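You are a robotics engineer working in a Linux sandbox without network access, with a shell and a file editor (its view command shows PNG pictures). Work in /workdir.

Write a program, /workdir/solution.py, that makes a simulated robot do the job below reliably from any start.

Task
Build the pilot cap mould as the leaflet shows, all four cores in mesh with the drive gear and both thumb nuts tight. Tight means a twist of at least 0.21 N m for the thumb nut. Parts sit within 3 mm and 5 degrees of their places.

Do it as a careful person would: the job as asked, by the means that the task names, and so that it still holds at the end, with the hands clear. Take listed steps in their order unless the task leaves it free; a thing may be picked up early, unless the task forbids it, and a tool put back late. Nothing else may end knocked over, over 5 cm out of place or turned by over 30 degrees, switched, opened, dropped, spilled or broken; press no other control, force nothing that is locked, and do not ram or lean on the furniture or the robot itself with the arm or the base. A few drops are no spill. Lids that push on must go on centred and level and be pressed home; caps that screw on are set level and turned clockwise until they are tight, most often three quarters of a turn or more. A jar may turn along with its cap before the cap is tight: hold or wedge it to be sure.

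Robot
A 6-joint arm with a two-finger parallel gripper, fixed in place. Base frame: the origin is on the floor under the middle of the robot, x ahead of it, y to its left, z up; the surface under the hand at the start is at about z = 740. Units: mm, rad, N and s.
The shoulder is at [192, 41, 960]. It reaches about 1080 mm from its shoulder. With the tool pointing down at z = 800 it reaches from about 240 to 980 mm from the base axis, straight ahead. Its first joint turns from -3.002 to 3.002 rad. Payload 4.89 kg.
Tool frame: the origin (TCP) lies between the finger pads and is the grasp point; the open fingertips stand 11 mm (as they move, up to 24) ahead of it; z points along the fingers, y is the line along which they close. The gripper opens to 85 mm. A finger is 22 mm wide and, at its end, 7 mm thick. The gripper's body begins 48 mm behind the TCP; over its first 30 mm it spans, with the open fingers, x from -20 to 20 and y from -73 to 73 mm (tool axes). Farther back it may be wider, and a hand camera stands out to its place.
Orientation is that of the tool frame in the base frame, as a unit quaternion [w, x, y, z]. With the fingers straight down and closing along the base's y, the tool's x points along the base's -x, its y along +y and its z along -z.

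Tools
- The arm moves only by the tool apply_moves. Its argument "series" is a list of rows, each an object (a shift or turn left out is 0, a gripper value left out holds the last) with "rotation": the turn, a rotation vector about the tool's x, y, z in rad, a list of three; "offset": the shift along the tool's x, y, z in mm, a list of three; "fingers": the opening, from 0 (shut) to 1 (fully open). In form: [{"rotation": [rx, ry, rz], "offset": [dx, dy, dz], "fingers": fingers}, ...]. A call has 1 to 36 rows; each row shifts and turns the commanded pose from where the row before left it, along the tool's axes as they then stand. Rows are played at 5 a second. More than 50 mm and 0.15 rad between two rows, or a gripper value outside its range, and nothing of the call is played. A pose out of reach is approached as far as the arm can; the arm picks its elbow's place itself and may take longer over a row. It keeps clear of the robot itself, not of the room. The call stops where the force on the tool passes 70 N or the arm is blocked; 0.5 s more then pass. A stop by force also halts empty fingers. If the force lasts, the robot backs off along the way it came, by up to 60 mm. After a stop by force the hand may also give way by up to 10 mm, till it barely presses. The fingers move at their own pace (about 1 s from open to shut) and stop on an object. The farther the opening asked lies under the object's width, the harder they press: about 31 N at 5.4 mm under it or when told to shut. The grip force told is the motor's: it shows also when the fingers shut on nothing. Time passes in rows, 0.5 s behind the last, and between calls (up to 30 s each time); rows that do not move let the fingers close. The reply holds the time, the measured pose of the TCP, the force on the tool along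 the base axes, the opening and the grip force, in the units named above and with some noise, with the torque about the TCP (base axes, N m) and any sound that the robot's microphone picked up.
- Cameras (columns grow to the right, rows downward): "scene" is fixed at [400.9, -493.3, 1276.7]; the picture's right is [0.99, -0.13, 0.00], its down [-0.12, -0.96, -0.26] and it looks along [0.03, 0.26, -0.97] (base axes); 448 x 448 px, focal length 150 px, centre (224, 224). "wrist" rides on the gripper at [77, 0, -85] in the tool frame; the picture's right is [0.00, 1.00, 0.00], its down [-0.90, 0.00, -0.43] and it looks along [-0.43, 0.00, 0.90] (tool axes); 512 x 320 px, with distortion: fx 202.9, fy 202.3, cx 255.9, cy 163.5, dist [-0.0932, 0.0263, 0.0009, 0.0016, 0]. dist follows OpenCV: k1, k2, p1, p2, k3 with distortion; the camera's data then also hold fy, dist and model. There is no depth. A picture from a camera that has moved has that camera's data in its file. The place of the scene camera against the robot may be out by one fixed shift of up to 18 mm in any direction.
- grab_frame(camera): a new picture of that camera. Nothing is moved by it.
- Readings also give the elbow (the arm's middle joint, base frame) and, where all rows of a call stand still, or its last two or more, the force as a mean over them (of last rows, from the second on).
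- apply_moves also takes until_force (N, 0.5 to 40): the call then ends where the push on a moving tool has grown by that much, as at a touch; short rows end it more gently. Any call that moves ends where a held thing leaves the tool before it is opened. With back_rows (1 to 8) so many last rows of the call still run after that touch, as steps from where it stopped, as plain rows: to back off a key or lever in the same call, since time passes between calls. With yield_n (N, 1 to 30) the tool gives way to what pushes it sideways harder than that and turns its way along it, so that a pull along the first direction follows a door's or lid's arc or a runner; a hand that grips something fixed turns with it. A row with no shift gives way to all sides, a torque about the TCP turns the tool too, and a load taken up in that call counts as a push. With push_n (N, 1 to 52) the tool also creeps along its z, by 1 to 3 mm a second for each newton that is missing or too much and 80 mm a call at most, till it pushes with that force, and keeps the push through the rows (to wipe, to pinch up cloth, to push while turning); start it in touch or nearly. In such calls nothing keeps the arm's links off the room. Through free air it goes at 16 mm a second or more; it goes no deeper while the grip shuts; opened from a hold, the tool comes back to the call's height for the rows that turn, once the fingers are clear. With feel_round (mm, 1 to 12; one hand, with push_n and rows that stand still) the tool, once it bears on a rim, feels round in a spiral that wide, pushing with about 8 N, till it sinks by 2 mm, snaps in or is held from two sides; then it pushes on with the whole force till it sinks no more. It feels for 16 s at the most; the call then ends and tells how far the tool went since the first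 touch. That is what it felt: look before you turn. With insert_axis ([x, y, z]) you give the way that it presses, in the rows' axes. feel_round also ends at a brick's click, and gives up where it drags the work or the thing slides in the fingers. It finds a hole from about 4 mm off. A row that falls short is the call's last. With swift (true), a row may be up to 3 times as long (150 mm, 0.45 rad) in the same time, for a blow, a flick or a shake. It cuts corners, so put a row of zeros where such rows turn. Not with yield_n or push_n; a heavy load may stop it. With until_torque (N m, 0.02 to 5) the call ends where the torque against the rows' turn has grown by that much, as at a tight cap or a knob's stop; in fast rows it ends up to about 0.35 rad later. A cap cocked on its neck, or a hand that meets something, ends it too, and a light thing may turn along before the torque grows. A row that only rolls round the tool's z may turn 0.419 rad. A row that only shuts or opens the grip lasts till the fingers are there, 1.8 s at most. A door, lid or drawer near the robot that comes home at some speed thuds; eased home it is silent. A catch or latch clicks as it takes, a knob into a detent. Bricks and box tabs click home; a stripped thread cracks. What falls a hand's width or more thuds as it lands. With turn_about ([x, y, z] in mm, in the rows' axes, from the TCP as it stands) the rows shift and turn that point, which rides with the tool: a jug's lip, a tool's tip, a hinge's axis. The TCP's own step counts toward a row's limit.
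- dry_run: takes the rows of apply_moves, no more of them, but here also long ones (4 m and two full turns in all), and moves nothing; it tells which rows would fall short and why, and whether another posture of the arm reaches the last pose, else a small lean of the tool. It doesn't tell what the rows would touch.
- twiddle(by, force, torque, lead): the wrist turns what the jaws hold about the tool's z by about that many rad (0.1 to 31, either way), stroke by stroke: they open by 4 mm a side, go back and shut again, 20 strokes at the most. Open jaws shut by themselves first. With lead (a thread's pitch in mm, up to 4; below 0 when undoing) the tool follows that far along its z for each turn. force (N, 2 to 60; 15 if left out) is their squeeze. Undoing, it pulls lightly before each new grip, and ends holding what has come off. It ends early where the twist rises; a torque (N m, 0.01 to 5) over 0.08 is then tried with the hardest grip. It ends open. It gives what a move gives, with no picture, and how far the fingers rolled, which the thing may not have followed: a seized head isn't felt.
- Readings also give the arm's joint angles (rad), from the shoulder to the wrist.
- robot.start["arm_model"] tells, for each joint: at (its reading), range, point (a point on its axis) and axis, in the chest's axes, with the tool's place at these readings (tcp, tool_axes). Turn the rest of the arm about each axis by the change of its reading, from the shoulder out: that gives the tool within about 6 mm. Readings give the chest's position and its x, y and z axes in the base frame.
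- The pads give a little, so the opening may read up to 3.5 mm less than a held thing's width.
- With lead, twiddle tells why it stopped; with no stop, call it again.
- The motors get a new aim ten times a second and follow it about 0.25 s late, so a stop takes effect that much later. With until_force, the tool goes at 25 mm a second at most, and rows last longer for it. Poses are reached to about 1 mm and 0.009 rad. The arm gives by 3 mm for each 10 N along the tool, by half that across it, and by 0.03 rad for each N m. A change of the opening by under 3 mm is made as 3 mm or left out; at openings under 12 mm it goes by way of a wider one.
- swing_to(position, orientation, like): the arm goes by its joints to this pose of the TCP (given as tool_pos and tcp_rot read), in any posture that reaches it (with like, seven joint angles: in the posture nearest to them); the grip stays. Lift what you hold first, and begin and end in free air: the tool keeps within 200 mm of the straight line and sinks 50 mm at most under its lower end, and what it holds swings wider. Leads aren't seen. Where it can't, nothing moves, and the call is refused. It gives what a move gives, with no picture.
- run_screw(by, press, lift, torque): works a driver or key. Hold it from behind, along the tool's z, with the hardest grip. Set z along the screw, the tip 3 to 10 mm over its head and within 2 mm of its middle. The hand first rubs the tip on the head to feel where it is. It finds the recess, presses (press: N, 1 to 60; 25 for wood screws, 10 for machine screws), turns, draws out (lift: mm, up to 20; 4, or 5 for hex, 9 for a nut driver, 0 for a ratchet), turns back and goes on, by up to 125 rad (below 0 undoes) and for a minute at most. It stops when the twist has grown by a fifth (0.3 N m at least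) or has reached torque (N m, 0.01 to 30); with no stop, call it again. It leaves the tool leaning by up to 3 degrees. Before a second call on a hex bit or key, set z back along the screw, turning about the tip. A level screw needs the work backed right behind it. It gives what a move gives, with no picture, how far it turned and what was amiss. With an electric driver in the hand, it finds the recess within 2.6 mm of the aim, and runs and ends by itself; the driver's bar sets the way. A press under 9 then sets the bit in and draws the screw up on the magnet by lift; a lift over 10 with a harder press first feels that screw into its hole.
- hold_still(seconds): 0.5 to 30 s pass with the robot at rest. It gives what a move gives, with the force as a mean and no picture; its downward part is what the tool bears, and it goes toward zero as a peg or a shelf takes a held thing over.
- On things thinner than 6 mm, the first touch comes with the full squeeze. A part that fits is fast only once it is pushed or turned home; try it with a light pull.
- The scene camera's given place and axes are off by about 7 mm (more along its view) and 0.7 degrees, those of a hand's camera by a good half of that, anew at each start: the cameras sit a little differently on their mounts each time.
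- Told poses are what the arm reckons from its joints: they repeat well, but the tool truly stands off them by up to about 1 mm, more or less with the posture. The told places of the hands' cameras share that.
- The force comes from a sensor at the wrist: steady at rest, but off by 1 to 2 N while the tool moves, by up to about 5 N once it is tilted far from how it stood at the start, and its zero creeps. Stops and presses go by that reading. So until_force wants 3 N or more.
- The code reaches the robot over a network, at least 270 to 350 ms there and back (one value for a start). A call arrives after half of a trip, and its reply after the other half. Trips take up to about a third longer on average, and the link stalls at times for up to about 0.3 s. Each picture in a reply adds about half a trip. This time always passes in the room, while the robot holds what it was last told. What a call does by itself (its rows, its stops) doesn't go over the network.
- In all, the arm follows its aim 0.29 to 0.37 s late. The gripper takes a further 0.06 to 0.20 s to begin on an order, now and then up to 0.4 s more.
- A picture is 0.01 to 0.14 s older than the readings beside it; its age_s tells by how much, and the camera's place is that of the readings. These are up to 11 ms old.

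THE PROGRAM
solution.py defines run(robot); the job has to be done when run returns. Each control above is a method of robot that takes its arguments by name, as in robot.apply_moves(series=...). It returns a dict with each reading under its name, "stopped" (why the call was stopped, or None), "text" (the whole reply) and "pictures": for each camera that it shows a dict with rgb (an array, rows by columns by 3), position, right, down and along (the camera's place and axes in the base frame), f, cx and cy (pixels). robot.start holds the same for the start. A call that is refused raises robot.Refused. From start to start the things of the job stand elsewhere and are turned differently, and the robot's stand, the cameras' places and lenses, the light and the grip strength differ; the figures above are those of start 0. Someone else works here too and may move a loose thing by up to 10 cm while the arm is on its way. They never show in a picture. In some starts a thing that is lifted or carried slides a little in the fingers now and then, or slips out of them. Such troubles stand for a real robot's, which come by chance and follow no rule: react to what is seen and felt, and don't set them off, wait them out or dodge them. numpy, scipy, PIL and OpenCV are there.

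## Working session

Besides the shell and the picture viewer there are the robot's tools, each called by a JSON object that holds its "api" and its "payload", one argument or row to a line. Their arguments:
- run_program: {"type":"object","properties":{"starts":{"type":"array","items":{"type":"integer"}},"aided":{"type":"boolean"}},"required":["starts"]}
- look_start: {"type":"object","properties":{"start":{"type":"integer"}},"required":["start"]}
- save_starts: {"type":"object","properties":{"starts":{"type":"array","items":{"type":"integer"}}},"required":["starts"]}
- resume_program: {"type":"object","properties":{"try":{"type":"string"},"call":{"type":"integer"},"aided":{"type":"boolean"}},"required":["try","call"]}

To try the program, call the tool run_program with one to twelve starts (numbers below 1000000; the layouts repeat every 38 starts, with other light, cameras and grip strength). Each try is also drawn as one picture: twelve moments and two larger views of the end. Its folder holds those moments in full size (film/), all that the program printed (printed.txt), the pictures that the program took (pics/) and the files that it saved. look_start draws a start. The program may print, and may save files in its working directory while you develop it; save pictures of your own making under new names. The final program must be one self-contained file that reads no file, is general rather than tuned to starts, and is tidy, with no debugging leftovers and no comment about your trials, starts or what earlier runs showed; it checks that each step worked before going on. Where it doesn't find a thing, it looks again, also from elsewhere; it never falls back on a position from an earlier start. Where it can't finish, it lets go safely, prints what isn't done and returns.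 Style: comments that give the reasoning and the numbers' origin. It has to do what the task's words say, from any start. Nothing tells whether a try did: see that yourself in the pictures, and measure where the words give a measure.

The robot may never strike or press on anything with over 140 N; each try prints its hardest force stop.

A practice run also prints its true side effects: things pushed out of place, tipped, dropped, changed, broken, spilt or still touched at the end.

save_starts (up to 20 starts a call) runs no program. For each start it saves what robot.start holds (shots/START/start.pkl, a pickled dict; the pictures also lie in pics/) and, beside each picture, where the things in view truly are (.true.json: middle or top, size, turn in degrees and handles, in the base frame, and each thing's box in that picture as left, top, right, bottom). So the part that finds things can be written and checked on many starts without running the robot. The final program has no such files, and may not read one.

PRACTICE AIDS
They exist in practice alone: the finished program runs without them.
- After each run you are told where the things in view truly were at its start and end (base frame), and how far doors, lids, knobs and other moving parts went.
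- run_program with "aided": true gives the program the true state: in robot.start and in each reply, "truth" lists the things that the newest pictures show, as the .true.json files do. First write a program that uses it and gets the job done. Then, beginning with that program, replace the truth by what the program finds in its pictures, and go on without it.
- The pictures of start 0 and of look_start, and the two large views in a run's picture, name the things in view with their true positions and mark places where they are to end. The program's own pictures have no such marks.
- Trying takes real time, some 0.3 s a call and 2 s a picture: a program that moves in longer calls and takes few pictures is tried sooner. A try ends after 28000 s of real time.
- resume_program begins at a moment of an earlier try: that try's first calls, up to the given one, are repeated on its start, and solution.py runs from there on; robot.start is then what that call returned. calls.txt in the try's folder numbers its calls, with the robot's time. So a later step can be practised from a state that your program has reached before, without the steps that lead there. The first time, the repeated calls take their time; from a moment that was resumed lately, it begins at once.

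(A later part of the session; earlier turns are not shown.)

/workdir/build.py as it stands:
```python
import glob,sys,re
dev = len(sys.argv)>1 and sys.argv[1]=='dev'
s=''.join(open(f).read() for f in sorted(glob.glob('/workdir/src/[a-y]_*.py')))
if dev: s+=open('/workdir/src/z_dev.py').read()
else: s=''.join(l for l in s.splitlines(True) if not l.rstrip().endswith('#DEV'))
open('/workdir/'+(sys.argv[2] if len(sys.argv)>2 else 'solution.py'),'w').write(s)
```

```bash
cd /workdir; cat src/c_sight.py
```

```text
# ---------------------------------------------------------------- pictures

@lru_cache(None)
def pixel_rays(lens):
    """The unit ray of every pixel, in the camera's axes."""
    height, width, fx, fy, cx, cy, *distortion = lens
    pixels = np.dstack(np.meshgrid(np.arange(width), np.arange(height))).astype(float).reshape(-1, 1, 2)
    flat = cv2.undistortPointsIter(pixels, np.array([[fx, 0, cx], [0, fy, cy], [0, 0, 1]]), np.array(distortion),
                                   None, None, (cv2.TERM_CRITERIA_COUNT, 20, 0)).reshape(height, width, 2)
    rays = np.dstack([flat, np.ones((height, width))])
    return (rays / np.linalg.norm(rays, axis=2, keepdims=True)).astype(np.float32)


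def greenish(rgb):
    return (rgb[..., 1] > 1.12 * rgb[..., 0]) & (rgb[..., 1] > 1.03 * rgb[..., 2]) & (rgb[..., 1] > 25)


def table_colour(views):
    pixels = np.concatenate([view.rgb[::4, ::4].reshape(-1, 3) for view in views]).astype(float)
    return np.median(pixels[greenish(pixels)], axis=0)


def colour_classes(rgb, table):
    """Shares of green, warm, blue, dark and light in each pixel.

    The green table serves as a grey card: scaled so that it reads (90, 125, 100), steel is neutral
    whatever the light.  The limits lie midway between the colours that the materials then have.
    """
    image = cv2.GaussianBlur(rgb.astype(np.float32), (0, 0), 0.6) * np.float32((90, 125, 100) / table)
    (r, g, b), level = cv2.split(image), image.mean(2)
    scale = level + 12                                  # damps the hue of nearly black pixels
    blue = ramp((b - g) / scale, 0.08, 0.24)
    warm = ramp((r - b) / scale, 0.16, 0.36) * ramp((r - g) / scale, -0.2, -0.05)
    green = ramp((g - r) / scale, 0.10, 0.20) * (1 - blue)
    # Dark is judged against the table near by, since the arm shades parts of it.
    near_table = cv2.blur(green * level, (61, 61)) + 0.02 * 95
    lit = ramp(level * (cv2.blur(green, (61, 61)) + 0.02) / near_table, 0.38, 0.60)
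    light = np.clip(1 - blue - warm - green, 0, 1)
    return np.dstack([green * lit, warm * lit, blue * lit, 1 - lit, light * lit]).astype(np.float32)


class View:
    """One picture of the hand camera, with the place that it was taken from."""

    def __init__(self, picture, tcp, tool_axes, opening):
        self.rgb = np.asarray(picture['rgb'])
        self.lens = (*self.rgb.shape[:2], picture['f'], picture.get('fy', picture['f']), picture['cx'],
                     picture['cy'], *picture.get('dist', [0.0] * 5))
        u, _, vt = np.linalg.svd(np.array([picture['right'], picture['down'], picture['along']], float))
        self.told_eye, self.told_axes = np.array(picture['position'], float), u @ vt
        self.tcp, self.tool_axes, self.opening = tcp, tool_axes, opening
        self.correct(np.zeros(6))

    def correct(self, error):
        """Takes the camera's error on its mount: a shift, and a turn in mrad, in its own axes."""
        self.eye = self.told_eye + error[:3] @ self.told_axes
        self.axes = rot(error[3:] / 1000) @ self.told_axes

    def develop(self, error, table):
        """Classes the pixels, and finds those that the gripper leaves free."""
        self.correct(error)
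        self.classes = colour_classes(self.rgb, table)
        rays = pixel_rays(self.lens)[::2, ::2]
        eye = ((self.eye - self.tcp) @ self.tool_axes).astype(np.float32)[:, None]
        ray = (rays.reshape(-1, 3) @ (self.axes @ self.tool_axes)).T.astype(np.float32)
        hidden = np.zeros(ray.shape[1], np.uint8)
        for block in gripper_blocks(self.opening):
            inside, depth = block.hit(eye, ray)
            hidden |= (inside > 0) & (depth > 0)
        hidden = cv2.resize(hidden.reshape(rays.shape[:2]), self.rgb.shape[1::-1], interpolation=cv2.INTER_NEAREST)
        self.free = cv2.dilate(hidden, np.ones((7, 7), np.uint8)) == 0
        return self

    def project(self, points):
        """Pixels of points; far outside the picture for points beside or behind the camera."""
        _, _, fx, fy, cx, cy, k1, k2, p1, p2, k3 = self.lens
        q = (points - self.eye) @ self.axes.T
        depth = np.maximum(q[..., 2], 1.0)
        x, y = np.clip(q[..., 0] / depth, -3, 3), np.clip(q[..., 1] / depth, -3, 3)
        x = np.where(q[..., 2] > 1, x, 3)
        r2 = x * x + y * y
        radial = 1 + r2 * (k1 + r2 * (k2 + r2 * k3))
        return np.stack([fx * (x * radial + 2 * p1 * x * y + p2 * (r2 + 2 * x * x)) + cx,
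                         fy * (y * radial + p1 * (r2 + 2 * y * y) + 2 * p2 * x * y) + cy], -1)

    def sample(self, image, points, outside=0):
        """The image's values at a 2-D array of points."""
        return cv2.remap(image, self.project(points).astype(np.float32), None, cv2.INTER_LINEAR,
                         borderValue=outside)

    def shows(self, point):
        return self.sample(self.free.astype(np.float32), np.reshape(point, (1, 1, 3)))[0, 0] > 0.5

    def on_level(self, pixels, z):
        """Where the rays of whole pixels (column, row) meet a level plane."""
        rays = pixel_rays(self.lens)[pixels[:, 1], pixels[:, 0]] @ self.axes
        return self.eye + rays * ((z - self.eye[2]) / rays[:, 2:])


# A map of the table from above, wide enough for all that the arm can reach.
CELL = 3.0
MAP_X, MAP_Y = np.arange(150, 1300, CELL), np.arange(-1100, 600, CELL)


def map_points(z):
    x, y = np.meshgrid(MAP_X, MAP_Y, indexing='ij')
    return np.dstack([x, y, np.full_like(x, z)])


def map_value(chart, x, y):
    rows = np.clip((x - MAP_X[0]) / CELL + 0.5, 0, len(MAP_X) - 1).astype(int)
    return chart[rows, np.clip((y - MAP_Y[0]) / CELL + 0.5, 0, len(MAP_Y) - 1).astype(int)]


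def disc(radius):
    size = 2 * int(round(radius / CELL)) + 1
    return cv2.getStructuringElement(cv2.MORPH_ELLIPSE, (size, size))


def from_above(views, images, points):
    """The images' mean at those points; steep and near views count most."""
    total, weights = 0.0, 1e-4
    for view, image in zip(views, images):
        offset = view.eye - points
        distance = np.linalg.norm(offset, axis=2)
        weight = view.sample(view.free.astype(np.float32), points) * ramp(offset[..., 2] / distance, 0.45, 0.8)
        weight *= 300 / distance
        values = view.sample(image, points)
        total, weights = total + weight[..., None] * np.atleast_3d(values), weights + weight
    return np.squeeze(total / (weights[..., None] + 0.05)), weights


class Sight:
    """The pixels of some views round a point, to be compared with models of things.

    A ray is cast for each pixel.  `value` tells how well its colour agrees with the material that
    it meets among the known things; a further thing is judged by how much agreement it adds.
    """

    def __init__(self, views, centre, radius, things, table, budget=9000):
        chosen = []
        for view in views:
            towards = centre - view.eye
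            sine = min(radius / norm(towards), 1.0)
            limit = np.sqrt(1 - sine ** 2) if sine < 1 else -1
            chosen.append((pixel_rays(view.lens) @ np.float32(view.axes @ unit(towards)) > limit) & view.free)
        self.stride = max(1, int(np.ceil(np.sqrt(sum(c.sum() for c in chosen) / budget))))
        lattice = (slice(None, None, self.stride),) * 2
        self.chosen = [c[lattice] for c in chosen]
        eyes, rays, classes = [], [], []
        for view, c in zip(views, self.chosen):
            rays.append(pixel_rays(view.lens)[lattice][c] @ view.axes)
            eyes.append(np.broadcast_to(view.eye, rays[-1].shape))
            classes.append(view.classes[lattice][c])
        self.eye, self.ray = (np.ascontiguousarray(np.concatenate(v).T, np.float32) for v in (eyes, rays))
        self.agreement = AGREEMENT @ np.concatenate(classes).T
        self.blur = max(1.5, self.stride) / views[0].lens[2]       # width of an edge, as an angle
        self.depth = np.float32((TABLE - 1 - self.eye[2]) / np.minimum(self.ray[2], -0.01))
        ground = (self.eye + self.ray * self.depth).T
        material = np.where(map_value(table, ground[:, 0], ground[:, 1]), MATERIAL['table'], MATERIAL['beyond'])
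        for thing in things:
            if thing.kind in ('plate', 'mould', 'holder'):
                near = np.flatnonzero(((ground - thing.middle) ** 2).sum(1) < (thing.reach + 30) ** 2)
                shaded = thing.distance(ground[near]) < (30 if thing.kind == 'plate' else 8)
                material[near[shaded]] = MATERIAL['shade']
        self.value = self.agreement[material, np.arange(len(material))]
        for thing in things:
            self.add(thing)

    def paint(self, thing, some=slice(None), mirror=0.4):
        """Agreement and depth with that thing in place, and how much of its telling faces shows.

        An upright chrome flank agrees with anything, so it gets only a share of the credit.
        """
        into = np.float32(thing.axes.T)
        eye, ray = into @ (self.eye[:, some] - np.float32(thing.foot)[:, None]), into @ self.ray[:, some]
        value, depth, shown = self.value[some], self.depth[some], 0.0
        lying = float(ramp(thing.tilt, 0.15, 0.6))
        chrome = value + mirror * (self.agreement[MATERIAL['chrome'], some] - value)
        chrome += lying * (self.agreement[MATERIAL['steel'], some] - chrome)
        for solid in SHAPES[thing.kind]:
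            inside, t = solid.hit(eye, ray)
            cover = np.clip(0.5 + inside / (np.maximum(t, 30) * self.blur), 0, 1) * ((t < depth + 0.05) & (t > 0))
            own, weight = ((chrome, 0.15 + 0.85 * lying) if solid.material == 'chrome'
                           else (self.agreement[MATERIAL[solid.material], some], 1.0))
            value, shown = value + cover * (own - value), shown + cover * (weight - shown)
            depth = np.where(cover > 0.5, t, depth)
        return value, depth, shown

    def add(self, thing):
        offset = np.float32(thing.middle)[:, None] - self.eye
        some = np.flatnonzero((offset ** 2).sum(0) - (offset * self.ray).sum(0) ** 2 < (thing.reach + 3) ** 2)
        if len(some):
            self.value[some], self.depth[some], _ = self.paint(thing, some, 1.0)

    def gain(self, thing):
        """The agreement that a thing adds, in pixels."""
        return float((self.paint(thing)[0] - self.value).sum()) * self.stride ** 2

    def support(self, thing):
        """The gain as a share of the thing's pixels: near 1 if it is there, 0 or less if not."""
        value, _, shown = self.paint(thing)
        return float((value - self.value).sum() / (np.sum(shown) + 30 / self.stride ** 2))

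    def merit(self, thing):
        """The gain, less what still disagrees on the thing: a big model over two small parts loses."""
        value, _, shown = self.paint(thing)
        return float((value - self.value - 0.6 * shown * (1 - value)).sum()) * self.stride ** 2

    def area(self, thing):
        return float(np.sum(self.paint(thing)[2])) * self.stride ** 2

    def fit(self, pose, steps, fine):
        """The best of the things pose(numbers), looked for from zeros on in steps of those sizes.

        A slight pull toward the start holds whatever the pictures leave open.
        """
        steps = np.asarray(steps, float)
        best = minimize(lambda u: 1.5 * u @ u - self.gain(pose(u * steps)), np.zeros(len(steps)), method='Nelder-Mead',
                        options=dict(initial_simplex=np.eye(len(steps) + 1, len(steps), -1), xatol=fine,
                                     fatol=np.inf, maxfev=70 * len(steps)))
        return pose(best.x * steps)

    def slide(self, thing, step=3.0, turn=None, fine=0.03):
        """Fits a thing's place on the table, and its heading too if a step is given for that."""
        if turn is None:
            return self.fit(lambda u: thing.moved((*u, 0)), [step] * 2, fine)
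        return self.fit(lambda u: thing.moved((*u[:2], 0), u[2] * UP), [step, step, turn], fine)

    def float(self, thing, step=3.0, turn=0.08, fine=0.03):
        """Fits a thing's place and attitude freely; a round thing has no turn about its axis."""
        count = 3 if thing.kind == 'plate' else 2
        return self.fit(lambda u: thing.moved(u[:3], thing.axes[:, :count] @ u[3:]), [step] * 3 + [turn] * count, fine)


# ---------------------------------------------------------------- the mould and the camera's error

def dark_holes(view):
    """Middles (x + iy) of the dark round spots on grey, taken to lie in the mould's top."""
    image = cv2.GaussianBlur(view.rgb.astype(np.float32), (0, 0), 0.7)
    round_it = cv2.morphologyEx(image, cv2.MORPH_CLOSE, np.ones((35, 35), np.uint8))
    found = []
    for outline in cv2.findContours(np.uint8(image.sum(2) < 0.6 * round_it.sum(2)), cv2.RETR_LIST,
                                    cv2.CHAIN_APPROX_NONE)[0]:
        if len(outline) < 12:
            continue
        points = view.on_level(outline[:, 0], TABLE + 28)[:, :2]
        middle = (points.max(0) + points.min(0)) / 2
        radii = np.linalg.norm(points - middle, axis=1)
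        colour = round_it[outline[0, 0, 1], outline[0, 0, 0]]
        if 5.5 < radii.mean() < 14 and radii.std() < 0.13 * radii.mean() and colour.max() < 1.6 * colour.min():
            found.append(complex(*middle))
    return np.array(found)


def spot_mould(view):
    """The mould, if five of its six holes show in their pattern."""
    holes, pattern = dark_holes(view), np.array([complex(x, y) for x, y, _ in MOULD_HOLES])
    best, mould = 4.5, None
    for a in holes:
        for b in holes:
            turn = (b - a) / (pattern[1] - pattern[0])
            if abs(abs(turn) - 1) > 0.12:               # the camera's error scales it by up to 5 %
                continue
            for quarter in (1, 1j):
                middle = a - turn * pattern[0]
                miss = np.abs((middle + turn * quarter * pattern)[:, None] - holes).min(1)
                score = np.sum(np.where(miss < 9, 1 - miss / 60, 0))
                if score > best:
                    yaw = wrap(2 * np.angle(turn * quarter)) / 2        # it is the same both ways round
                    best, mould = score, Thing('mould', np.array([middle.real, middle.imag, TABLE]), rot(yaw * UP), True)
    return mould


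def hole_rims(view, mould):
    """For each hole that shows well: points of its rim in the model, and the pixels of its edge."""
    level = cv2.GaussianBlur(view.rgb.astype(np.float32).mean(2), (0, 0), 0.6)
    spokes = np.array([heading(a) for a in np.arange(24) * np.pi / 12])
    radii = np.arange(-4.5, 4.6, 0.25)
    for x, y, radius in MOULD_HOLES:
        rim = (x, y, 28) + radius * spokes
        points = mould.point(rim[:, None] + radii[:, None] * spokes[:, None])
        if view.sample(view.free.astype(np.float32), points).min() < 1:
            continue
        profiles = view.sample(level, points)
        half = (np.median(profiles[:, 0]) + np.median(profiles[:, -1])) / 2
        good = (profiles[:, 0] < half) & (profiles[:, -1] > half)
        if good.sum() < 18 or np.median(profiles[:, 0]) > 0.6 * np.median(profiles[:, -1]):
            continue
        edge = np.array([np.interp(half, np.maximum.accumulate(p), radii) for p in profiles[good]])
        yield rim[good], spokes[good], view.project(mould.point(rim[good] + edge[:, None] * spokes[good]))


def calibrate(views, mould):
    """The camera's error on its mount and the mould's place, from the rims of its holes.

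    Seen with the hand turned in several ways, the two can be told apart, so the result holds in
    the arm's own reckoning.  Returns the error, the mould and the number of holes that were used.
    """
    guesses = [spot_mould(view) for view in views]
    pairs = [(v, g) for v, g in zip(views, guesses) if g is not None and apart(g.foot, mould.foot) < 40]
    error, rims = np.zeros(6), []
    for _ in range(2):
        rims = [(view, *rim) for view, guess in pairs
                for rim in hole_rims(view, replace(guess, axes=mould.axes))]
        if len(rims) < 12:
            break

        def misses(u):
            placed, result = mould.moved((u[6], u[7], 0), u[8] / 1000 * UP), [u[:6] / (6, 6, 10, 10, 10, 10)]
            for view, rim, spokes, pixels in rims:
                view.correct(u[:6])
                inner, outer = (view.project(placed.point(rim + k * spokes)) for k in (u[9], u[9] + 1))
                outward = (outer - inner) / np.linalg.norm(outer - inner, axis=1, keepdims=True)
                result.append(((pixels - inner) * outward).sum(1) / 0.5)
            return np.concatenate(result)

        u = least_squares(misses, np.r_[error, np.zeros(4)], loss='soft_l1', diff_step=None, x_scale=1.0).x
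        error, mould = u[:6], mould.moved((u[6], u[7], 0), u[8] / 1000 * UP)
        for view in views:
            view.correct(error)
        pairs = [(view, mould) for view in views]
    return error, mould, len(rims)
```

```bash
cd /workdir; cat src/d_scene.py; python3 build.py dev; ls -la solution.py
```

```text
# ---------------------------------------------------------------- what is on the table

PARTS = {'bush': 4, 'gear': 1, 'core': 4, 'pillar': 2, 'spacer': 2, 'plate': 1, 'nut': 2}
# The tilts at which each part can lie on a flat top, from its sizes.  A core rests on its teeth
# and its top end, a bush on its flange and its foot, the gear on its teeth and its hub.
LYING = {'bush': (1.37, np.pi), 'gear': (2.39, np.pi), 'core': (1.75,), 'pillar': (np.pi / 2,),
         'spacer': (np.pi / 2,), 'nut': ()}
FURNITURE = ('leaflet', 'holder', 'rest')
PRESENT = 0.22                  # least support of a thing that is really there


def biggest(mask):
    count, labels, stats, _ = cv2.connectedComponentsWithStats(np.uint8(mask))
    return labels == 1 + np.argmax(stats[1:, cv2.CC_STAT_AREA]) if count > 1 else np.zeros(mask.shape, bool)


def footprints(kind, chart, yaws):
    """For each heading, the place where a kind's footprint covers most of a chart; best first."""
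    half = int(extent(kind)[1] / CELL) + 1
    x, y = np.mgrid[-half:half + 1, -half:half + 1] * CELL
    found = []
    for yaw in yaws:
        thing = Thing(kind, np.zeros(3), rot(yaw * UP), kind != 'plate')
        stamp = thing.distance(np.dstack([x, y, np.full_like(x, 3)])) < 0
        score = cv2.filter2D(np.float32(chart), -1, np.float32(stamp), borderType=cv2.BORDER_CONSTANT)
        row, column = np.unravel_index(np.argmax(score), score.shape)
        found.append((score[row, column], replace(thing, foot=np.array([MAP_X[row], MAP_Y[column], TABLE]))))
    return [thing for _, thing in sorted(found, key=lambda f: -f[0])]


class Scene:
    """The things as last seen."""

    def __init__(self, mould):
        self.mould, self.things = mould, [mould]
        self.table = np.zeros((len(MAP_X), len(MAP_Y)), bool)

    def loose(self, kind=None):
        return [t for t in self.things if not t.fixed and kind in (None, t.kind)]

    def first(self, kind):
        return next((t for t in self.things if t.kind == kind), None)

    def others(self, *left_out):
        return [t for t in self.things if t not in left_out]

    def sight(self, views, thing, margin, budget=9000):
        """What the views show round a thing, with all the other things in place."""
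        return Sight(views, thing.middle, thing.reach + margin, self.others(thing), self.table, budget)

    def outline(self, views):
        """Finds the table and the large things on it anew, from views that cover it."""
        self.things = [t for t in self.things if t.fixed and t.kind not in FURNITURE]
        shares, _ = from_above(views, [view.classes[..., :3] for view in views], map_points(TABLE))
        green = biggest(cv2.morphologyEx(np.uint8(shares[..., 0] > 0.6), cv2.MORPH_OPEN, disc(15)))
        outline = cv2.convexHull(cv2.findNonZero(np.uint8(green)))
        self.table = cv2.fillConvexPoly(np.zeros(green.shape, np.uint8), outline, 1) > 0
        self.find_large(views)

    def update(self, views, centre, radius):
        """Takes in close views of a spot.  False if a large thing is no longer where it was."""
        near = [t for t in self.things if (not t.fixed or t.kind in FURNITURE) and t.distance(centre) < radius]
        for thing in sorted(near, key=lambda t: -t.reach):
            large = thing.reach > 60
            sight = self.sight(views, thing, 15, 16000 if large else 12000)
            if sight.area(thing) < (2500 if large else 100):
                continue                                # too little of it shows to judge
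            fitted = self.refit(sight, thing)
            log('   refit', thing.kind, fitted.middle.round(1), 'tilt', np.degrees(fitted.tilt).round(1), 'by', (fitted.middle - thing.middle).round(1), 'sup', round(sight.support(fitted), 2), 'area', round(sight.area(fitted)), off(fitted))  #DEV
            if sight.support(fitted) > (0.45 if large else PRESENT) and (large or self.has_room(fitted, thing)):
                thing.foot, thing.axes = fitted.foot, fitted.axes
            elif large and thing.kind != 'rest':
                return False
            else:
                self.things.remove(thing)
        if self.first('rest') is None:
            self.find_large(views, ('rest',))
        self.find_parts(views, self.table & (np.linalg.norm(map_points(centre[2]) - centre, axis=2) < radius))
        return True

    def refit(self, sight, thing):
        """A known thing's pose from new views.  A plain pose is kept unless a free one is clearly better."""
        if thing.kind == 'plate':
            return sight.float(sight.float(thing, 4, 0.04), 1.5, 0.015)
        if thing.fixed:
            return sight.slide(thing, 4, 0.03)
        tilt = min((0.0, *LYING[thing.kind]), key=lambda t: abs(t - thing.tilt))
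        plain = thing.tilted(tilt)
        if thing.tilt > 0.01:
            plain = plain.resting(self.floor_under(thing.middle))
        plain = sight.slide(plain, 3, 0.08 if 0 < tilt < 3 else None)
        free = sight.float(thing if abs(tilt - thing.tilt) > 0.05 else plain)
        differs = free.axis @ plain.axis < np.cos(0.06) or abs(free.middle[2] - plain.middle[2]) > 4
        log('   free', thing.kind, np.degrees(free.tilt).round(1), (free.middle - plain.middle).round(1), round((sight.gain(free) - sight.gain(plain)) / (sight.area(plain) + 1), 3))  #DEV
        return free if differs and sight.gain(free) > sight.gain(plain) + 0.04 * sight.area(plain) else plain

    def find_large(self, views, kinds=('leaflet', 'holder', 'plate', 'rest')):
        """The leaflet, the holder, the plate and its rest, each from its colour seen from above."""
        half_turn = np.arange(0, np.pi, 0.1)
        for kind, height, yaws in (('leaflet', 3, np.arange(-0.8, 0.81, 0.1)), ('holder', 25, half_turn),
                                   ('plate', 22, half_turn), ('rest', 16, half_turn)):
            if kind not in kinds or self.first(kind) is not None:
                continue
            points = map_points(TABLE + height)
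            shares, _ = from_above(views, [view.classes[..., :3] for view in views], points)
            green, warm, blue = np.moveaxis(shares, 2, 0)
            chart = {'leaflet': 0.8 - 3 * green - 2 * np.maximum(warm, blue), 'plate': blue - green,
                     'holder': warm - green, 'rest': warm - 0.3 * green}[kind]
            taken = np.any([t.distance(points) < 3 for t in self.things], axis=0)
            guesses = footprints(kind, np.where(self.table & ~taken, chart, 0), yaws)
            thing, plate = guesses[0], self.first('plate')
            if kind == 'plate':
                thing = thing.resting(TABLE + 13)
            elif kind == 'rest' and plate is not None:  # it may be nearly hidden under the plate
                guesses.append(replace(thing, foot=at_height(plate.foot, TABLE),
                                       axes=turn_onto(plate.axis, UP) @ plate.axes))
                sight = Sight(views, plate.middle, 330, self.things, self.table, 25000)
                guesses = sorted(guesses, key=sight.gain)[-4:]
                thing = max((sight.slide(guess, 8, 0.08, 0.2) for guess in guesses), key=sight.gain)
            for step, margin in ((12, 60), (3, 15)):
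                sight = self.sight(views, thing, margin, 16000)
                thing = (sight.float(thing, step, step / 120, 0.1) if kind == 'plate'
                         else sight.slide(thing, step, step / 120, 0.1))
            log('large', kind, thing.foot.round(), round(sight.support(thing), 2))  #DEV
            if sight.support(thing) > PRESENT:
                self.things.append(thing)

    def floor_under(self, point):
        """Height of the table, or of the flat thing on it, under a point."""
        heights = np.arange(TABLE + 90, TABLE, -1.0)
        column = np.c_[np.tile(point[:2], (len(heights), 1)), heights]
        inside = np.any([t.distance(column) <= 0.01 for t in self.things if t.fixed or t.kind == 'plate'], axis=0)
        return heights[np.argmax(inside)] if inside.any() else TABLE

    def surprises(self, views, region):
        """Points where the views agree that there is something that no known thing accounts for."""
        rows, columns = np.nonzero(region)
        window = np.s_[rows.min():rows.max() + 1, columns.min():columns.max() + 1]
        images = []
        for view in views:
            sight = Sight([view], view.eye + view.axes[2], 2, self.things, self.table, 42000)
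            image = np.zeros(sight.chosen[0].shape + (2,), np.float32)
            image[sight.chosen[0]] = np.c_[ramp(sight.value, 0.75, 0.35), sight.eye[2] + sight.ray[2] * sight.depth]
            images.append(cv2.resize(image, view.rgb.shape[1::-1], interpolation=cv2.INTER_NEAREST))
        found = []
        for z in TABLE + np.array([12, 30, 48, 80, 106]):      # flanges, teeth, and the tops of cores and pillars
            layers = [np.dstack([image[..., 0], np.ones_like(image[..., 0])]) * (image[..., 1:] < z) for image in images]
            shares, _ = from_above(views, layers, map_points(z)[window])
            shares = cv2.filter2D(np.float32(shares), -1, np.float32(disc(9) / disc(9).sum()))
            chart = shares[..., 0] / (shares[..., 1] + 0.1) * region[window]
            for row, column in zip(*np.nonzero((chart > 0.3) & (chart == cv2.dilate(chart, disc(15))))):
                found.append((chart[row, column], map_points(z)[window][row, column]))
        return [point for _, point in sorted(found, key=lambda f: -f[0])]

    def explain(self, views, point, plain_only):
        """The part that best accounts for what the views show at a point, if any does."""
        near = sorted((v for v in views if v.shows(point)), key=lambda v: norm(v.eye - point))[:5]
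        if not near or min(t.distance(point) for t in self.things) < 2:
            return None
        if np.mean(Sight(near, point, 7, self.things, self.table).value < 0.55) < 0.25:
            return None                                 # a part found meanwhile accounts for it
        floor = self.floor_under(point)
        sight = Sight(near, at_height(point, (floor + point[2]) / 2 + 15), 85, self.things, self.table, 7000)

        def merit(thing):                               # in doubt, a part stands upright
            return sight.merit(thing) - (thing.tilt > 0.01) * 0.08 * sight.area(thing) if self.has_room(thing) else -1e6

        guesses = [Thing(kind, at_height(point, floor)) for kind in LYING if kind != 'pillar']
        holder = self.first('holder')
        holes = [] if holder is None else [holder.point((x, y, 6)) for x, y, _ in HOLDER_HOLES]
        guesses += [Thing(kind, hole) for hole in holes for kind in ('pillar', 'core') if apart(hole, point) < 25]
        fits = [sight.slide(thing, 6, fine=0.1) for thing in guesses]
        best = max(fits, key=merit)
        if plain_only:
            plain = sight.support(best) > 0.3 and sight.merit(best) > 0.6 * sight.gain(best) and self.has_room(best)
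            crowded = self.leftover(sight, best) > 0.3 and best.kind in ('core', 'spacer')
            log('plain', point.round(), best.kind, best.foot.round(), round(sight.support(best), 2), round(sight.merit(best) / (sight.gain(best) + 1e-6), 2), round(self.leftover(sight, best), 2), plain, crowded)  #DEV
            return best if plain and not crowded else None
        for kind, tilts in LYING.items():
            for tilt in tilts + ((0.45, 0.9) if kind == 'core' else ()):    # a core may lean on something
                lying = [Thing(kind, np.zeros(3), rot(yaw * UP) @ rot((0, tilt, 0)))
                         for yaw in (np.arange(12) * np.pi / 6 if tilt < 3 else [0])]
                lying = [t.moved(at_height(point - t.middle + shift * t.axis, 0)).resting(floor)
                         for t in lying for shift in ((-25, 0, 25) if t.reach > 35 else (0,))]
                for guess in sorted(lying, key=sight.merit)[-2 if kind == 'core' else -1:]:
                    fits.append(sight.slide(guess, 6, 0.2, 0.1))
        best = max(fits, key=merit)
        if 0.1 < best.tilt < 1 and best.kind == 'core':
            best = max((best, sight.float(best, 4, 0.15, 0.1)), key=merit)
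        log('explain', point.round(), best.kind, best.foot.round(), round(best.tilt, 2), len(fits), round(sight.support(best), 2), round(sight.area(best)), round(self.leftover(sight, best), 2))  #DEV
        return best if self.has_room(best) and sight.support(best) > PRESENT else None

    def has_room(self, thing, instead_of=None):
        """Whether a part could be there at all.  Its foot may stand in a hole."""
        spine = thing.spine()[2 if thing.tilt < 0.2 else 0:]
        return all(other.distance(spine).min() > (1 if other.fixed else 4) for other in self.others(thing, instead_of))

    @staticmethod
    def leftover(sight, thing):
        """How much stays unaccounted for close round a thing, as a share of its own pixels."""
        value, _, shown = sight.paint(thing, mirror=1.0)
        offset = np.float32(thing.middle)[:, None] - sight.eye
        close = (offset ** 2).sum(0) - (offset * sight.ray).sum(0) ** 2 < (thing.reach + 12) ** 2
        return float(np.sum(close & (value < 0.4)) / (np.sum(shown) + 1))

    def find_parts(self, views, region):
        """Adds the parts that the views show in a region: the plain ones first, then the puzzles."""
        points = self.surprises(views, region)
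        for plain_only in (True, False):
            for point in points:
                thing = self.explain(views, point, plain_only)
                if thing is not None:
                    self.things.append(thing)

    def free_spots(self, reach, near):
        """Places on the table, within easy reach, with room for a part and the hand; best first."""
        inner = cv2.erode(np.uint8(self.table), disc(reach + 50)) > 0
        points = map_points(TABLE + 10)[::8, ::8][inner[::8, ::8]]
        radius = np.hypot(points[:, 0] - SHOULDER[0], points[:, 1])
        room = np.min([t.distance(points) for t in self.things], axis=0) - reach
        cost = (np.linalg.norm(points - near, axis=1) + 12 * np.maximum(90 - room, 0)
                + 5 * np.maximum(np.abs(radius - 560) - 110, 0))
        return [at_height(points[i], TABLE) for i in np.argsort(cost) if room[i] > 25 and 330 < radius[i] < 800]
-rw-r--r-- 1 agent agent 83484 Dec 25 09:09 solution.py
```

{"api": "run_program", "payload": {
  "starts": [0,1,3],
  "aided": true
}}

```text
start 0: the program ran to its end; ended at 1006 s after 459 calls; force stops 0; side effects: none; picture: runs/011_start0/film.png
truly, at the start (base frame, mm): bronze bush middle [689.0, 202.0, 754.0], turned -39.0 degrees; geared core middle [809.0, -7.0, 780.0], turned 149.0 degrees; bronze bush middle [476.0, -216.0, 754.0], turned -159.0 degrees; geared core middle [765.0, 223.0, 780.0], turned -12.0 degrees; bronze bush middle [504.0, -65.0, 754.0], turned -49.0 degrees; geared core middle [730.0, -184.0, 780.0], turned -95.0 degrees; bronze bush middle [842.0, 109.0, 754.0], turned -44.0 degrees; geared core middle [504.0, 89.0, 780.0], turned -109.0 degrees; drive gear middle [498.0, -576.0, 753.0], turned 107.0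 degrees; guide pillar middle [622.0, -18.0, 796.0], turned -92.0 degrees; black spacer middle [505.0, -336.0, 759.0], turned -159.0 degrees; guide pillar middle [686.0, -20.0, 796.0], turned -92.0 degrees; black spacer middle [733.0, -447.0, 759.0], turned 152.0 degrees; stripper plate middle [733.0, -659.0, 775.0], turned -171.0 degrees; thumb nut middle [486.0, -390.0, 748.0], turned 104.0 degrees; thumb nut middle [507.0, -286.0, 748.0], turned 67.0 degrees
truly, at the end (base frame, mm): bronze bush middle [585.0, -280.0, 763.0], turned -148.0 degrees; geared core middle [645.0, -280.0, 793.0], turned 35.0 degrees; bronze bush middle [645.0, -220.0, 763.0], turned -130.0 degrees; geared core middle [585.0, -280.0, 793.0], turned -32.0 degrees; geared core middle [645.0, -219.0, 793.0], turned 1.0 degrees; bronze bush middle [584.0, -219.0, 763.0], turned -126.0 degrees; geared core middle [584.0, -219.0, 793.0], turned -119.0 degrees; drive gear middle [615.0, -250.0, 790.0], turned 124.0 degrees; guide pillar middle [663.0, -168.0, 798.0], turned -123.0 degrees; black spacer middle [505.0, -336.0, 759.0], turned -159.0 degrees; guide pillar middle [460.0, 196.0, 748.0], turned 93.0 degrees; black spacer middle [733.0, -447.0, 759.0], turned 152.0 degrees; stripper plate middle [733.0, -659.0, 775.0], turned -171.0 degrees; thumb nut middle [486.0, -390.0, 748.0], turned 104.0 degrees; thumb nut middle [507.0, -286.0, 748.0], turned 67.0 degrees; core holder middle [657.0, 41.0, 754.0], turned -92.0 degrees
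Stopped: a pillar could not be built in. Not built in: 1 pillar, 2 spacer, 1 plate, 2 nut.

start 1: the program ran to its end; ended at 1571 s after 512 calls; force stops 0; side effects: none; picture: runs/011_start1/film.png
truly, at the start (base frame, mm): bronze bush middle [744.0, -220.0, 754.0], turned 25.0 degrees; geared core middle [569.0, -69.0, 780.0], turned -101.0 degrees; bronze bush middle [537.0, 155.0, 754.0], turned 158.0 degrees; geared core middle [501.0, 3.0, 780.0], turned -169.0 degrees; bronze bush middle [533.0, -135.0, 754.0], turned 9.0 degrees; geared core middle [514.0, 68.0, 780.0], turned -8.0 degrees; bronze bush middle [430.0, 121.0, 754.0], turned 78.0 degrees; geared core middle [817.0, 191.0, 780.0], turned -121.0 degrees; drive gear middle [450.0, -222.0, 753.0], turned -107.0 degrees; guide pillar middle [662.0, -2.0, 796.0], turned -97.0 degrees; guide pillar middle [725.0, -10.0, 796.0], turned -97.0 degrees; black spacer middle [491.0, -307.0, 759.0], turned -176.0 degrees; stripper plate middle [706.0, -473.0, 776.0], turned -100.0 degrees; thumb nut middle [523.0, -244.0, 748.0], turned -33.0 degrees; thumb nut middle [452.0, -506.0, 748.0], turned -75.0 degrees
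truly, at the end (base frame, mm): geared core middle [645.0, -219.0, 793.0], turned -99.0 degrees; geared core middle [646.0, -280.0, 793.0], turned -165.0 degrees; geared core middle [585.0, -219.0, 793.0], turned -17.0 degrees; geared core middle [585.0, -280.0, 793.0], turned 150.0 degrees; guide pillar middle [567.0, -332.0, 798.0], turned 133.0 degrees; guide pillar middle [663.0, -168.0, 798.0], turned -77.0 degrees; stripper plate middle [616.0, -249.0, 824.0], turned -90.0 degrees; thumb nut middle [615.0, -168.0, 823.0], turned -16.0 degrees; thumb nut middle [615.0, -332.0, 823.0], turned -122.0 degrees; plate rest middle [730.0, -578.0, 749.0], turned -89.0 degrees; leaflet middle [966.0, -149.0, 873.0], turned -77.0 degrees; core holder middle [701.0, 54.0, 754.0], turned -97.0 degrees
The mould is built and both thumb nuts are tight.

start 3: the program ran to its end; ended at 849 s after 384 calls; force stops 0; side effects: none; picture: runs/011_start3/film.png
truly, at the start (base frame, mm): bronze bush middle [689.0, 98.0, 754.0], turned 169.0 degrees; geared core middle [773.0, -331.0, 780.0], turned 83.0 degrees; bronze bush middle [553.0, -96.0, 754.0], turned 134.0 degrees; geared core middle [520.0, -172.0, 780.0], turned -163.0 degrees; bronze bush middle [904.0, -72.0, 754.0], turned 134.0 degrees; geared core middle [466.0, -71.0, 780.0], turned -89.0 degrees; bronze bush middle [703.0, -259.0, 754.0], turned -149.0 degrees; geared core middle [829.0, -77.0, 780.0], turned -140.0 degrees; drive gear middle [685.0, -342.0, 753.0], turned -18.0 degrees; guide pillar middle [624.0, -96.0, 796.0], turned -88.0 degrees; black spacer middle [513.0, -618.0, 759.0], turned -5.0 degrees; guide pillar middle [688.0, -94.0, 796.0], turned -88.0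 degrees; black spacer middle [755.0, -529.0, 759.0], turned -118.0 degrees; stripper plate middle [698.0, -715.0, 775.0], turned 51.0 degrees; thumb nut middle [727.0, -422.0, 748.0], turned -38.0 degrees; core holder middle [653.0, -35.0, 754.0], turned -88.0 degrees
truly, at the end (base frame, mm): bronze bush middle [535.0, -380.0, 763.0], turned 17.0 degrees; geared core middle [595.0, -381.0, 793.0], turned -177.0 degrees; geared core middle [595.0, -320.0, 793.0], turned -137.0 degrees; geared core middle [534.0, -319.0, 793.0], turned -129.0 degrees; geared core middle [535.0, -380.0, 793.0], turned -140.0 degrees; drive gear middle [565.0, -350.0, 790.0], turned -34.0 degrees; guide pillar middle [624.0, -96.0, 796.0], turned -88.0 degrees; black spacer middle [513.0, -618.0, 759.0], turned -5.0 degrees; guide pillar middle [340.0, -384.0, 748.0], turned 71.0 degrees; black spacer middle [755.0, -529.0, 759.0], turned -118.0 degrees; stripper plate middle [698.0, -715.0, 775.0], turned 51.0 degrees; thumb nut middle [727.0, -422.0, 748.0], turned -38.0 degrees; thumb nut middle [511.0, -777.0, 748.0], turned -38.0 degrees
Stopped: a pillar could not be built in. Not built in: 2 pillar, 2 spacer, 1 plate, 2 nut.
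```

View /workdir/runs/011_start1/film.png

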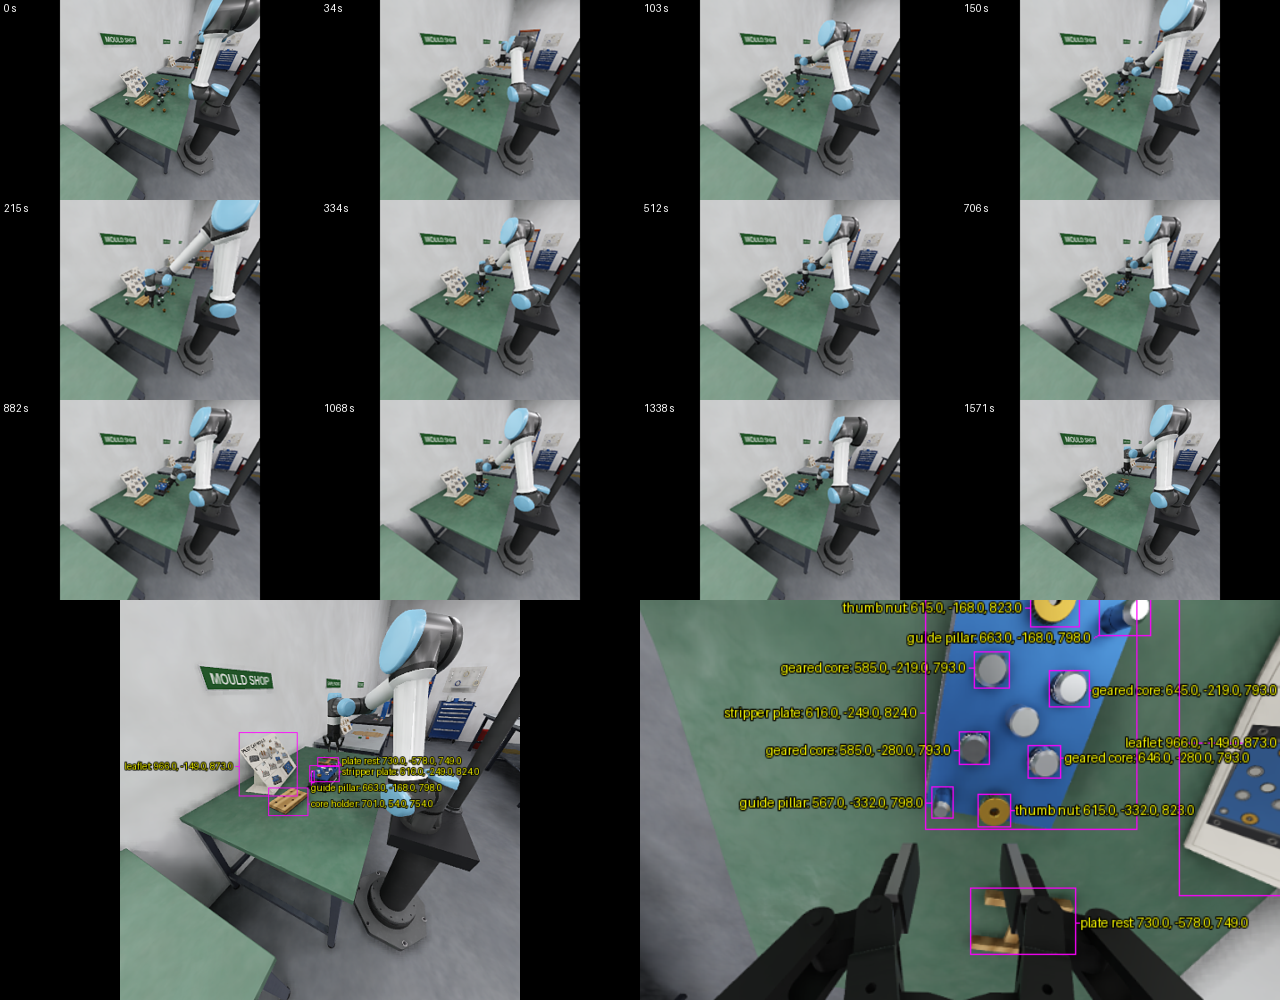

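```bash
cd /workdir; grep -v "^   at\|^   pic\|^   route\|^   refit\|^   free\|^plain\|^explain\|^large" runs/011_start1/log.txt | cut -c1-200 | head -190
```

```text
rough [ 1.1 -2.1 -2.2 -4.7  1.8  4.2] [ 616.1 -249.4  740. ]
fine [ 0.7 -2.1 -1.7 -5.7  1.1  4. ] [ 615.8 -249.4  740. ] [0.   0.   0.04] 88
stock 
   mould [ 616. -249.  782.] t0 ERR none 
   leaflet [ 967. -149.  874.] t0 ERR [1.  0.1 0.5] t0 
   holder [701.  54. 754.] t0 ERR [ 0.5 -0.4  0. ] t0 
   plate [ 706. -473.  778.] t1 ERR [-0.2 -0.2  1.9] t1 
   rest [ 729. -579.  749.] t0 ERR [ 0.1 -2.   0. ] t0 
   bush [ 746. -220.  754.] t0 ERR [2.  0.3 0. ] t0 
   bush [538. 156. 754.] t0 ERR [1.  0.9 0. ] t0 
   nut [ 525. -244.  748.] t0 ERR [ 2.4 -0.1  0.1] t0 
   gear [ 452. -222.  753.] t0 ERR [2.  0.2 0. ] t0 
   bush [431. 122. 754.] t0 ERR [1.3 0.7 0. ] t0 
   nut [ 454. -506.  748.] t0 ERR [1.7 0.  0.1] t0 
   core [818. 192. 780.] t0 ERR [1.2 1.3 0. ] t0 
   core [515.  68. 780.] t0 ERR [0.9 0.2 0. ] t0 
   spacer [ 492. -307.  759.] t0 ERR [1.  0.1 0.1] t0 
   spacer [ 541. -661.  759.] t0 ERR [1.1 1.2 0.1] t0 
   bush [ 534. -135.  754.] t0 ERR [1.3 0.1 0. ] t0 
   core [570. -69. 780.] t0 ERR [1.1 0.1 0. ] t0 
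   core [502.   3. 780.] t0 ERR [0.9 0.4 0. ] t0 
   pillar [726. -10. 796.] t0 ERR [1.1 0.4 0. ] t0 
   pillar [662.  -2. 796.] t0 ERR [-0.2  0.5  0. ] t0
inspect bush [ 746. -220.  754.]
pick bush cost 0 w 30 52 swing 0.0 ERR [1.9 0.2 0. ] t0
   last look [ 1.1 -0.2  0. ] 0.84 1160 ERR [ 3. -0.  0.] t0
   lowered bush 16.3 [1.1 0.2]
   NOTE ['the tool went since the first touch: [1.3, 0.0, -1.3]']
   felt -1.1 [1.7 0.1]
seated bush True support 0.53 673 ERR [-0.1 -0.3  0. ] t0
inspect bush [ 534. -135.  754.]
pick bush cost 1 w 30 52 swing 0.0 ERR [1.3 0.4 0. ] t0
   last look [-0.5  0.7  0. ] 0.84 1117 ERR [0.8 1.1 0. ] t0
   lowered bush -0.2 [ 0.3 -1. ]
seated bush True support 0.55 665 ERR [0.9 0.6 0. ] t0
inspect bush [538. 156. 754.]
pick bush cost 0 w 30 52 swing 0.0 ERR [1.3 0.9 0. ] t0
   last look [0.7 0.4 0. ] 0.85 1152 ERR [2.  1.3 0. ] t0
   lowered bush 16.4 [ 0.1 -1.5]
   NOTE ['the tool went since the first touch: [-0.8, 1.5, -1.7]']
   felt -1.7 [-0.7  0.3]
seated bush True support 0.57 687 ERR [ 0.8 -0.3  0. ] t0
inspect bush [431. 121. 754.]
pick bush cost 0 w 30 52 swing 0.0 ERR [1.5 1.  0. ] t0
   last look [0.5 0.1 0. ] 0.85 1152 ERR [2. 1. 0.] t0
   lowered bush 18.7 [1.  1.7]
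   NOTE ['the tool went since the first touch: [-2.0, -3.7, -19.7]']
   felt -1.2 [-0.9 -2.8]
seated bush True support 0.54 674 ERR [0.8 0.6 0. ] t0
inspect gear [ 453. -222.  753.]
pick gear cost 0 w 24 46 swing 0.0 ERR [1.8 0.2 0. ] t0
   last look [ 0.2 -0.2  0. ] 0.87 2790 ERR [ 2. -0.  0.] t0
   lowered gear 0.1 [ 0.3 -0.9]
seated gear True support 0.53 2085 ERR [0.8 0.6 0. ] t0
inspect core [570. -68. 780.]
pick core cost 0 w 24.4 46.4 swing 0.0 ERR [1.1 0.2 0. ] t0
   last look [ 0.4 -0.4  0. ] 0.61 1178 ERR [ 1.5 -0.3  0. ] t0
   lowered core 0.1 [0.7 0.4]
seated core True support 0.3 1009 ERR [ 0.9 -0.3  0. ] t0
inspect core [503.   3. 784.]
pick core cost 0 w 24.4 46.4 swing 0.0 ERR [1.7 0.7 0. ] t0
   last look [ 0.6 -0.5  0. ] 0.65 1182 ERR [2.3 0.2 0. ] t0
   lowered core 12.2 [ 1.  -0.7]
   lowered core 0.2 [ 0.7 -0.5]
seated core True support 0.29 960 ERR [0.9 0.6 0. ] t0
inspect core [516.  68. 780.]
pick core cost 0 w 24.4 46.4 swing 0.0 ERR [1.5 0.3 0. ] t0
   last look [0.6 0.1 0. ] 0.65 1180 ERR [2.  0.4 0. ] t0
   lowered core 0.2 [ 0.4 -0.2]
seated core True support 0.64 1013 ERR [ 0.8 -0.3  0. ] t0
inspect core [818. 192. 780.]
pick core cost 0 w 24.4 46.4 swing 0.0 ERR [1.2 1.1 0. ] t0
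   last look [0.4 0.7 0. ] 0.67 1189 ERR [1.6 1.8 0. ] t0
   lowered core 0.0 [ 0.4 -1. ]
seated core True support 0.25 1010 ERR [0.8 0.6 0. ] t0
inspect pillar [726. -10. 796.]
pick pillar cost 1 w 16 38 swing 0.0 ERR [ 2.6  2.1 -4.3] t0
   last look [0.9 0.3 0. ] 0.72 397 ERR [ 3.4  2.4 -4.3] t0
put down pillar [510. 124. 740.] 0.0
inspect pillar [510. 123. 790.]
pick pillar cost 0 w 16 38 swing 0.0 ERR [1.4 0.5 0. ] t0
   last look [-0.2  1.4  0. ] 0.34 412 ERR [1.1 1.9 0. ] t0
   lowered pillar 0.3 [ 0.5 -0.1]
seated pillar True support 0.78 426 ERR [0.8 0.7 0. ] t0
search pillar
stock 
   mould [ 616. -249.  782.] t0 ERR none 
   bush [ 646. -219.  763.] t0 ERR [ 0.9 -0.3  0. ] t0 
   bush [ 646. -279.  763.] t0 ERR [-0.1  0.6  0. ] t0 
   bush [ 586. -219.  763.] t0 ERR [ 0.8 -0.3  0. ] t0 
   bush [ 586. -279.  763.] t0 ERR [0.8 0.6 0. ] t0 
   gear [ 616. -249.  790.] t0 ERR [0.8 0.6 0. ] t0 
   core [ 646. -219.  793.] t0 ERR [ 0.9 -0.3  0. ] t0 
   core [ 646. -279.  793.] t0 ERR [-0.1  0.6  0. ] t0 
   core [ 586. -219.  793.] t0 ERR [ 0.8 -0.3  0. ] t0 
   core [ 586. -279.  793.] t0 ERR [0.8 0.6 0. ] t0 
   pillar [ 664. -167.  798.] t0 ERR [0.8 0.7 0. ] t0 
   leaflet [ 967. -149.  874.] t0 ERR [ 0.8 -0.1  0.5] t0 
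   holder [702.  54. 754.] t0 ERR [ 1.2 -0.3  0. ] t0 
   plate [ 706. -473.  778.] t1 ERR [ 0.1 -0.1  1.6] t1 
   rest [ 728. -579.  749.] t0 ERR [-1.1 -1.6  0. ] t0 
   nut [ 525. -244.  748.] t0 ERR [1.8 0.3 0.1] t0 
   nut [ 453. -506.  748.] t0 ERR [1.4 0.2 0.1] t0 
   spacer [ 492. -307.  759.] t0 ERR [ 0.8 -0.3  0.1] t0 
   spacer [ 542. -661.  759.] t0 ERR [1.5 1.1 0.1] t0 
   pillar [662.  -1. 796.] t0 ERR [0.1 0.6 0. ] t0
inspect pillar [662.  -1. 796.]
pick pillar cost 0 w 16 38 swing 0.0 ERR [0.8 0.7 0. ] t0
   last look [-0.6 -1.3  0. ] 0.51 397 ERR [ 0.2 -0.6  0. ] t0
   lowered pillar 0.1 [ 0.1 -0.4]
seated pillar True support 0.32 412 ERR [0.9 0.6 0. ] t0
inspect spacer [ 492. -307.  759.]
pick spacer cost 0 w 24 46 swing 0.0 ERR [ 0.8 -0.2  0.1] t0
   last look [ 0.1 -0.2  0. ] 0.6 1151 ERR [ 0.8 -0.4  0.1] t0
   lowered spacer -0.4 [-0.1 -0.2]
seated spacer True support -0.11 654 ERR [-0.2  0.6  0.1] t0
inspect spacer [ 542. -661.  759.]
pick spacer cost 0 w 24 46 swing 0.0 ERR [1.8 0.7 0.1] t0
   last look [-0.3 -0.1  0. ] 0.55 1156 ERR [1.5 0.6 0.1] t0
   lowered spacer -0.2 [-0.1 -0.1]
seated spacer True support -0.1 650 ERR [ 0.9 -0.4  0.1] t0
inspect plate [ 706. -473.  778.]
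pick plate cost 1 w 22 44 swing 0.0 ERR [ 1.7 -0.3  1.8] t1
   last look [ 0.  -0.1  0. ] 0.9 27537 ERR [ 1.7 -0.4  1.8] t1
   plate in hand [ 1.6  1.5 -1.7] [-1.34  1.03 -5.21] 0.76 ERR [0.6 1.3 0.9] t1
   lowered plate 0.6 [-0.7 -0.9]
seated plate True support 0.8 21785 ERR [-0.2 -0.4  0.5] t0
inspect nut [ 524. -244.  754.]
pick nut cost 20 w 28 50 swing 0.0 ERR [ 2.1 -0.2  2.3] t0
   last look [-0.1  0.5  0. ] 0.67 1207 ERR [2.1 0.2 2.3] t0
put down nut [ 438. -260.  740.] 0.0
inspect nut [ 438. -260.  748.]
pick nut cost 0 w 28 50 swing 0.0 ERR [1.1 0.2 0.1] t0
   last look [-0.8 -2.   0. ] 0.84 1107 ERR [ 0.3 -1.7  0.1] t0
   nut touches [ 0.5 -0.6  7.8]
   twiddle 16.005 ['chest axes: [[1.0, 0.0, 0.0], [0.0, 1.0, 0.0], [0.0, 0.0, 1.0]]', 'fingers rolled: 16.005', 'strokes: 7']
   twiddle 32.01 ['chest axes: [[1.0, 0.0, 0.0], [0.0, 1.0, 0.0], [0.0, 0.0, 1.0]]', 'fingers rolled: 16.005', 'strokes: 7']
   twiddle 48.015 ['chest axes: [[1.0, 0.0, 0.0], [0.0, 1.0, 0.0], [0.0, 0.0, 1.0]]', 'fingers rolled: 16.005', 'strokes: 7']
   twiddle 54.63 ['fingers rolled: 6.615', 'strokes: 8', 'stopped: the twist at the wrist rose to the torque asked for']
seated nut True support 0.55 1069 ERR [0.8 0.6 0.1] t0
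inspect nut [ 453. -506.  748.]
pick nut cost 1 w 28 50 swing 0.0 ERR [2.1 0.1 2.1] t0
   last look [ 8.2 -6.6  0. ] -0.95 1196 ERR [10.3 -6.4  2.1] t0
inspect nut [ 454. -506.  750.]
inspect nut [ 483. -590.  748.]
pick nut cost 1 w 28 50 swing 0.0 ERR [ 1.6 -0.3  2. ] t0
   last look [ 0.8 -0.4  0. ] 0.75 1209 ERR [ 2.4 -0.7  2. ] t0
put down nut [ 486. -476.  740.] 0.0
inspect nut [ 486. -476.  748.]
pick nut cost 2 w 28 50 swing 0.0 ERR [1.1 0.  3.5] t0
   last look [-1.   0.1  0. ] 0.83 1080 ERR [0.1 0.1 3.5] t0
put down nut [ 438. -356.  740.] 0.0
inspect nut [ 438. -356.  748.]
pick nut cost 2 w 28 50 swing 0.0 ERR [1.5 0.5 3.4] t0
   last look [-0.5 -0.3  0. ] 0.83 1091 ERR [0.9 0.2 3.4] t0
put down nut [ 438. -308.  740.] 0.0
inspect nut [ 439. -308.  748.]
pick nut cost 0 w 28 50 swing 0.0 ERR [ 1.6 -0.5  0.1] t0
   last look [-1.4 -1.9  0. ] 0.83 1113 ERR [ 0.2 -2.4  0.1] t0
   nut touches [ 0.3 -0.9  7.7]
   twiddle 16.005 ['chest axes: [[1.0, 0.0, 0.0], [0.0, 1.0, 0.0], [0.0, 0.0, 1.0]]', 'fingers rolled: 16.005', 'strokes: 7']
   twiddle 32.01 ['chest axes: [[1.0, 0.0, 0.0], [0.0, 1.0, 0.0], [0.0, 0.0, 1.0]]', 'fingers rolled: 16.005', 'strokes: 7']
   twiddle 39.323 ['fingers rolled: 7.313', 'strokes: 5', 'stopped: the twist at the wrist rose to the torque asked for']
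seated nut True support 0.53 1079 ERR [0.9 0.6 0.1] t0
cpu 67
```

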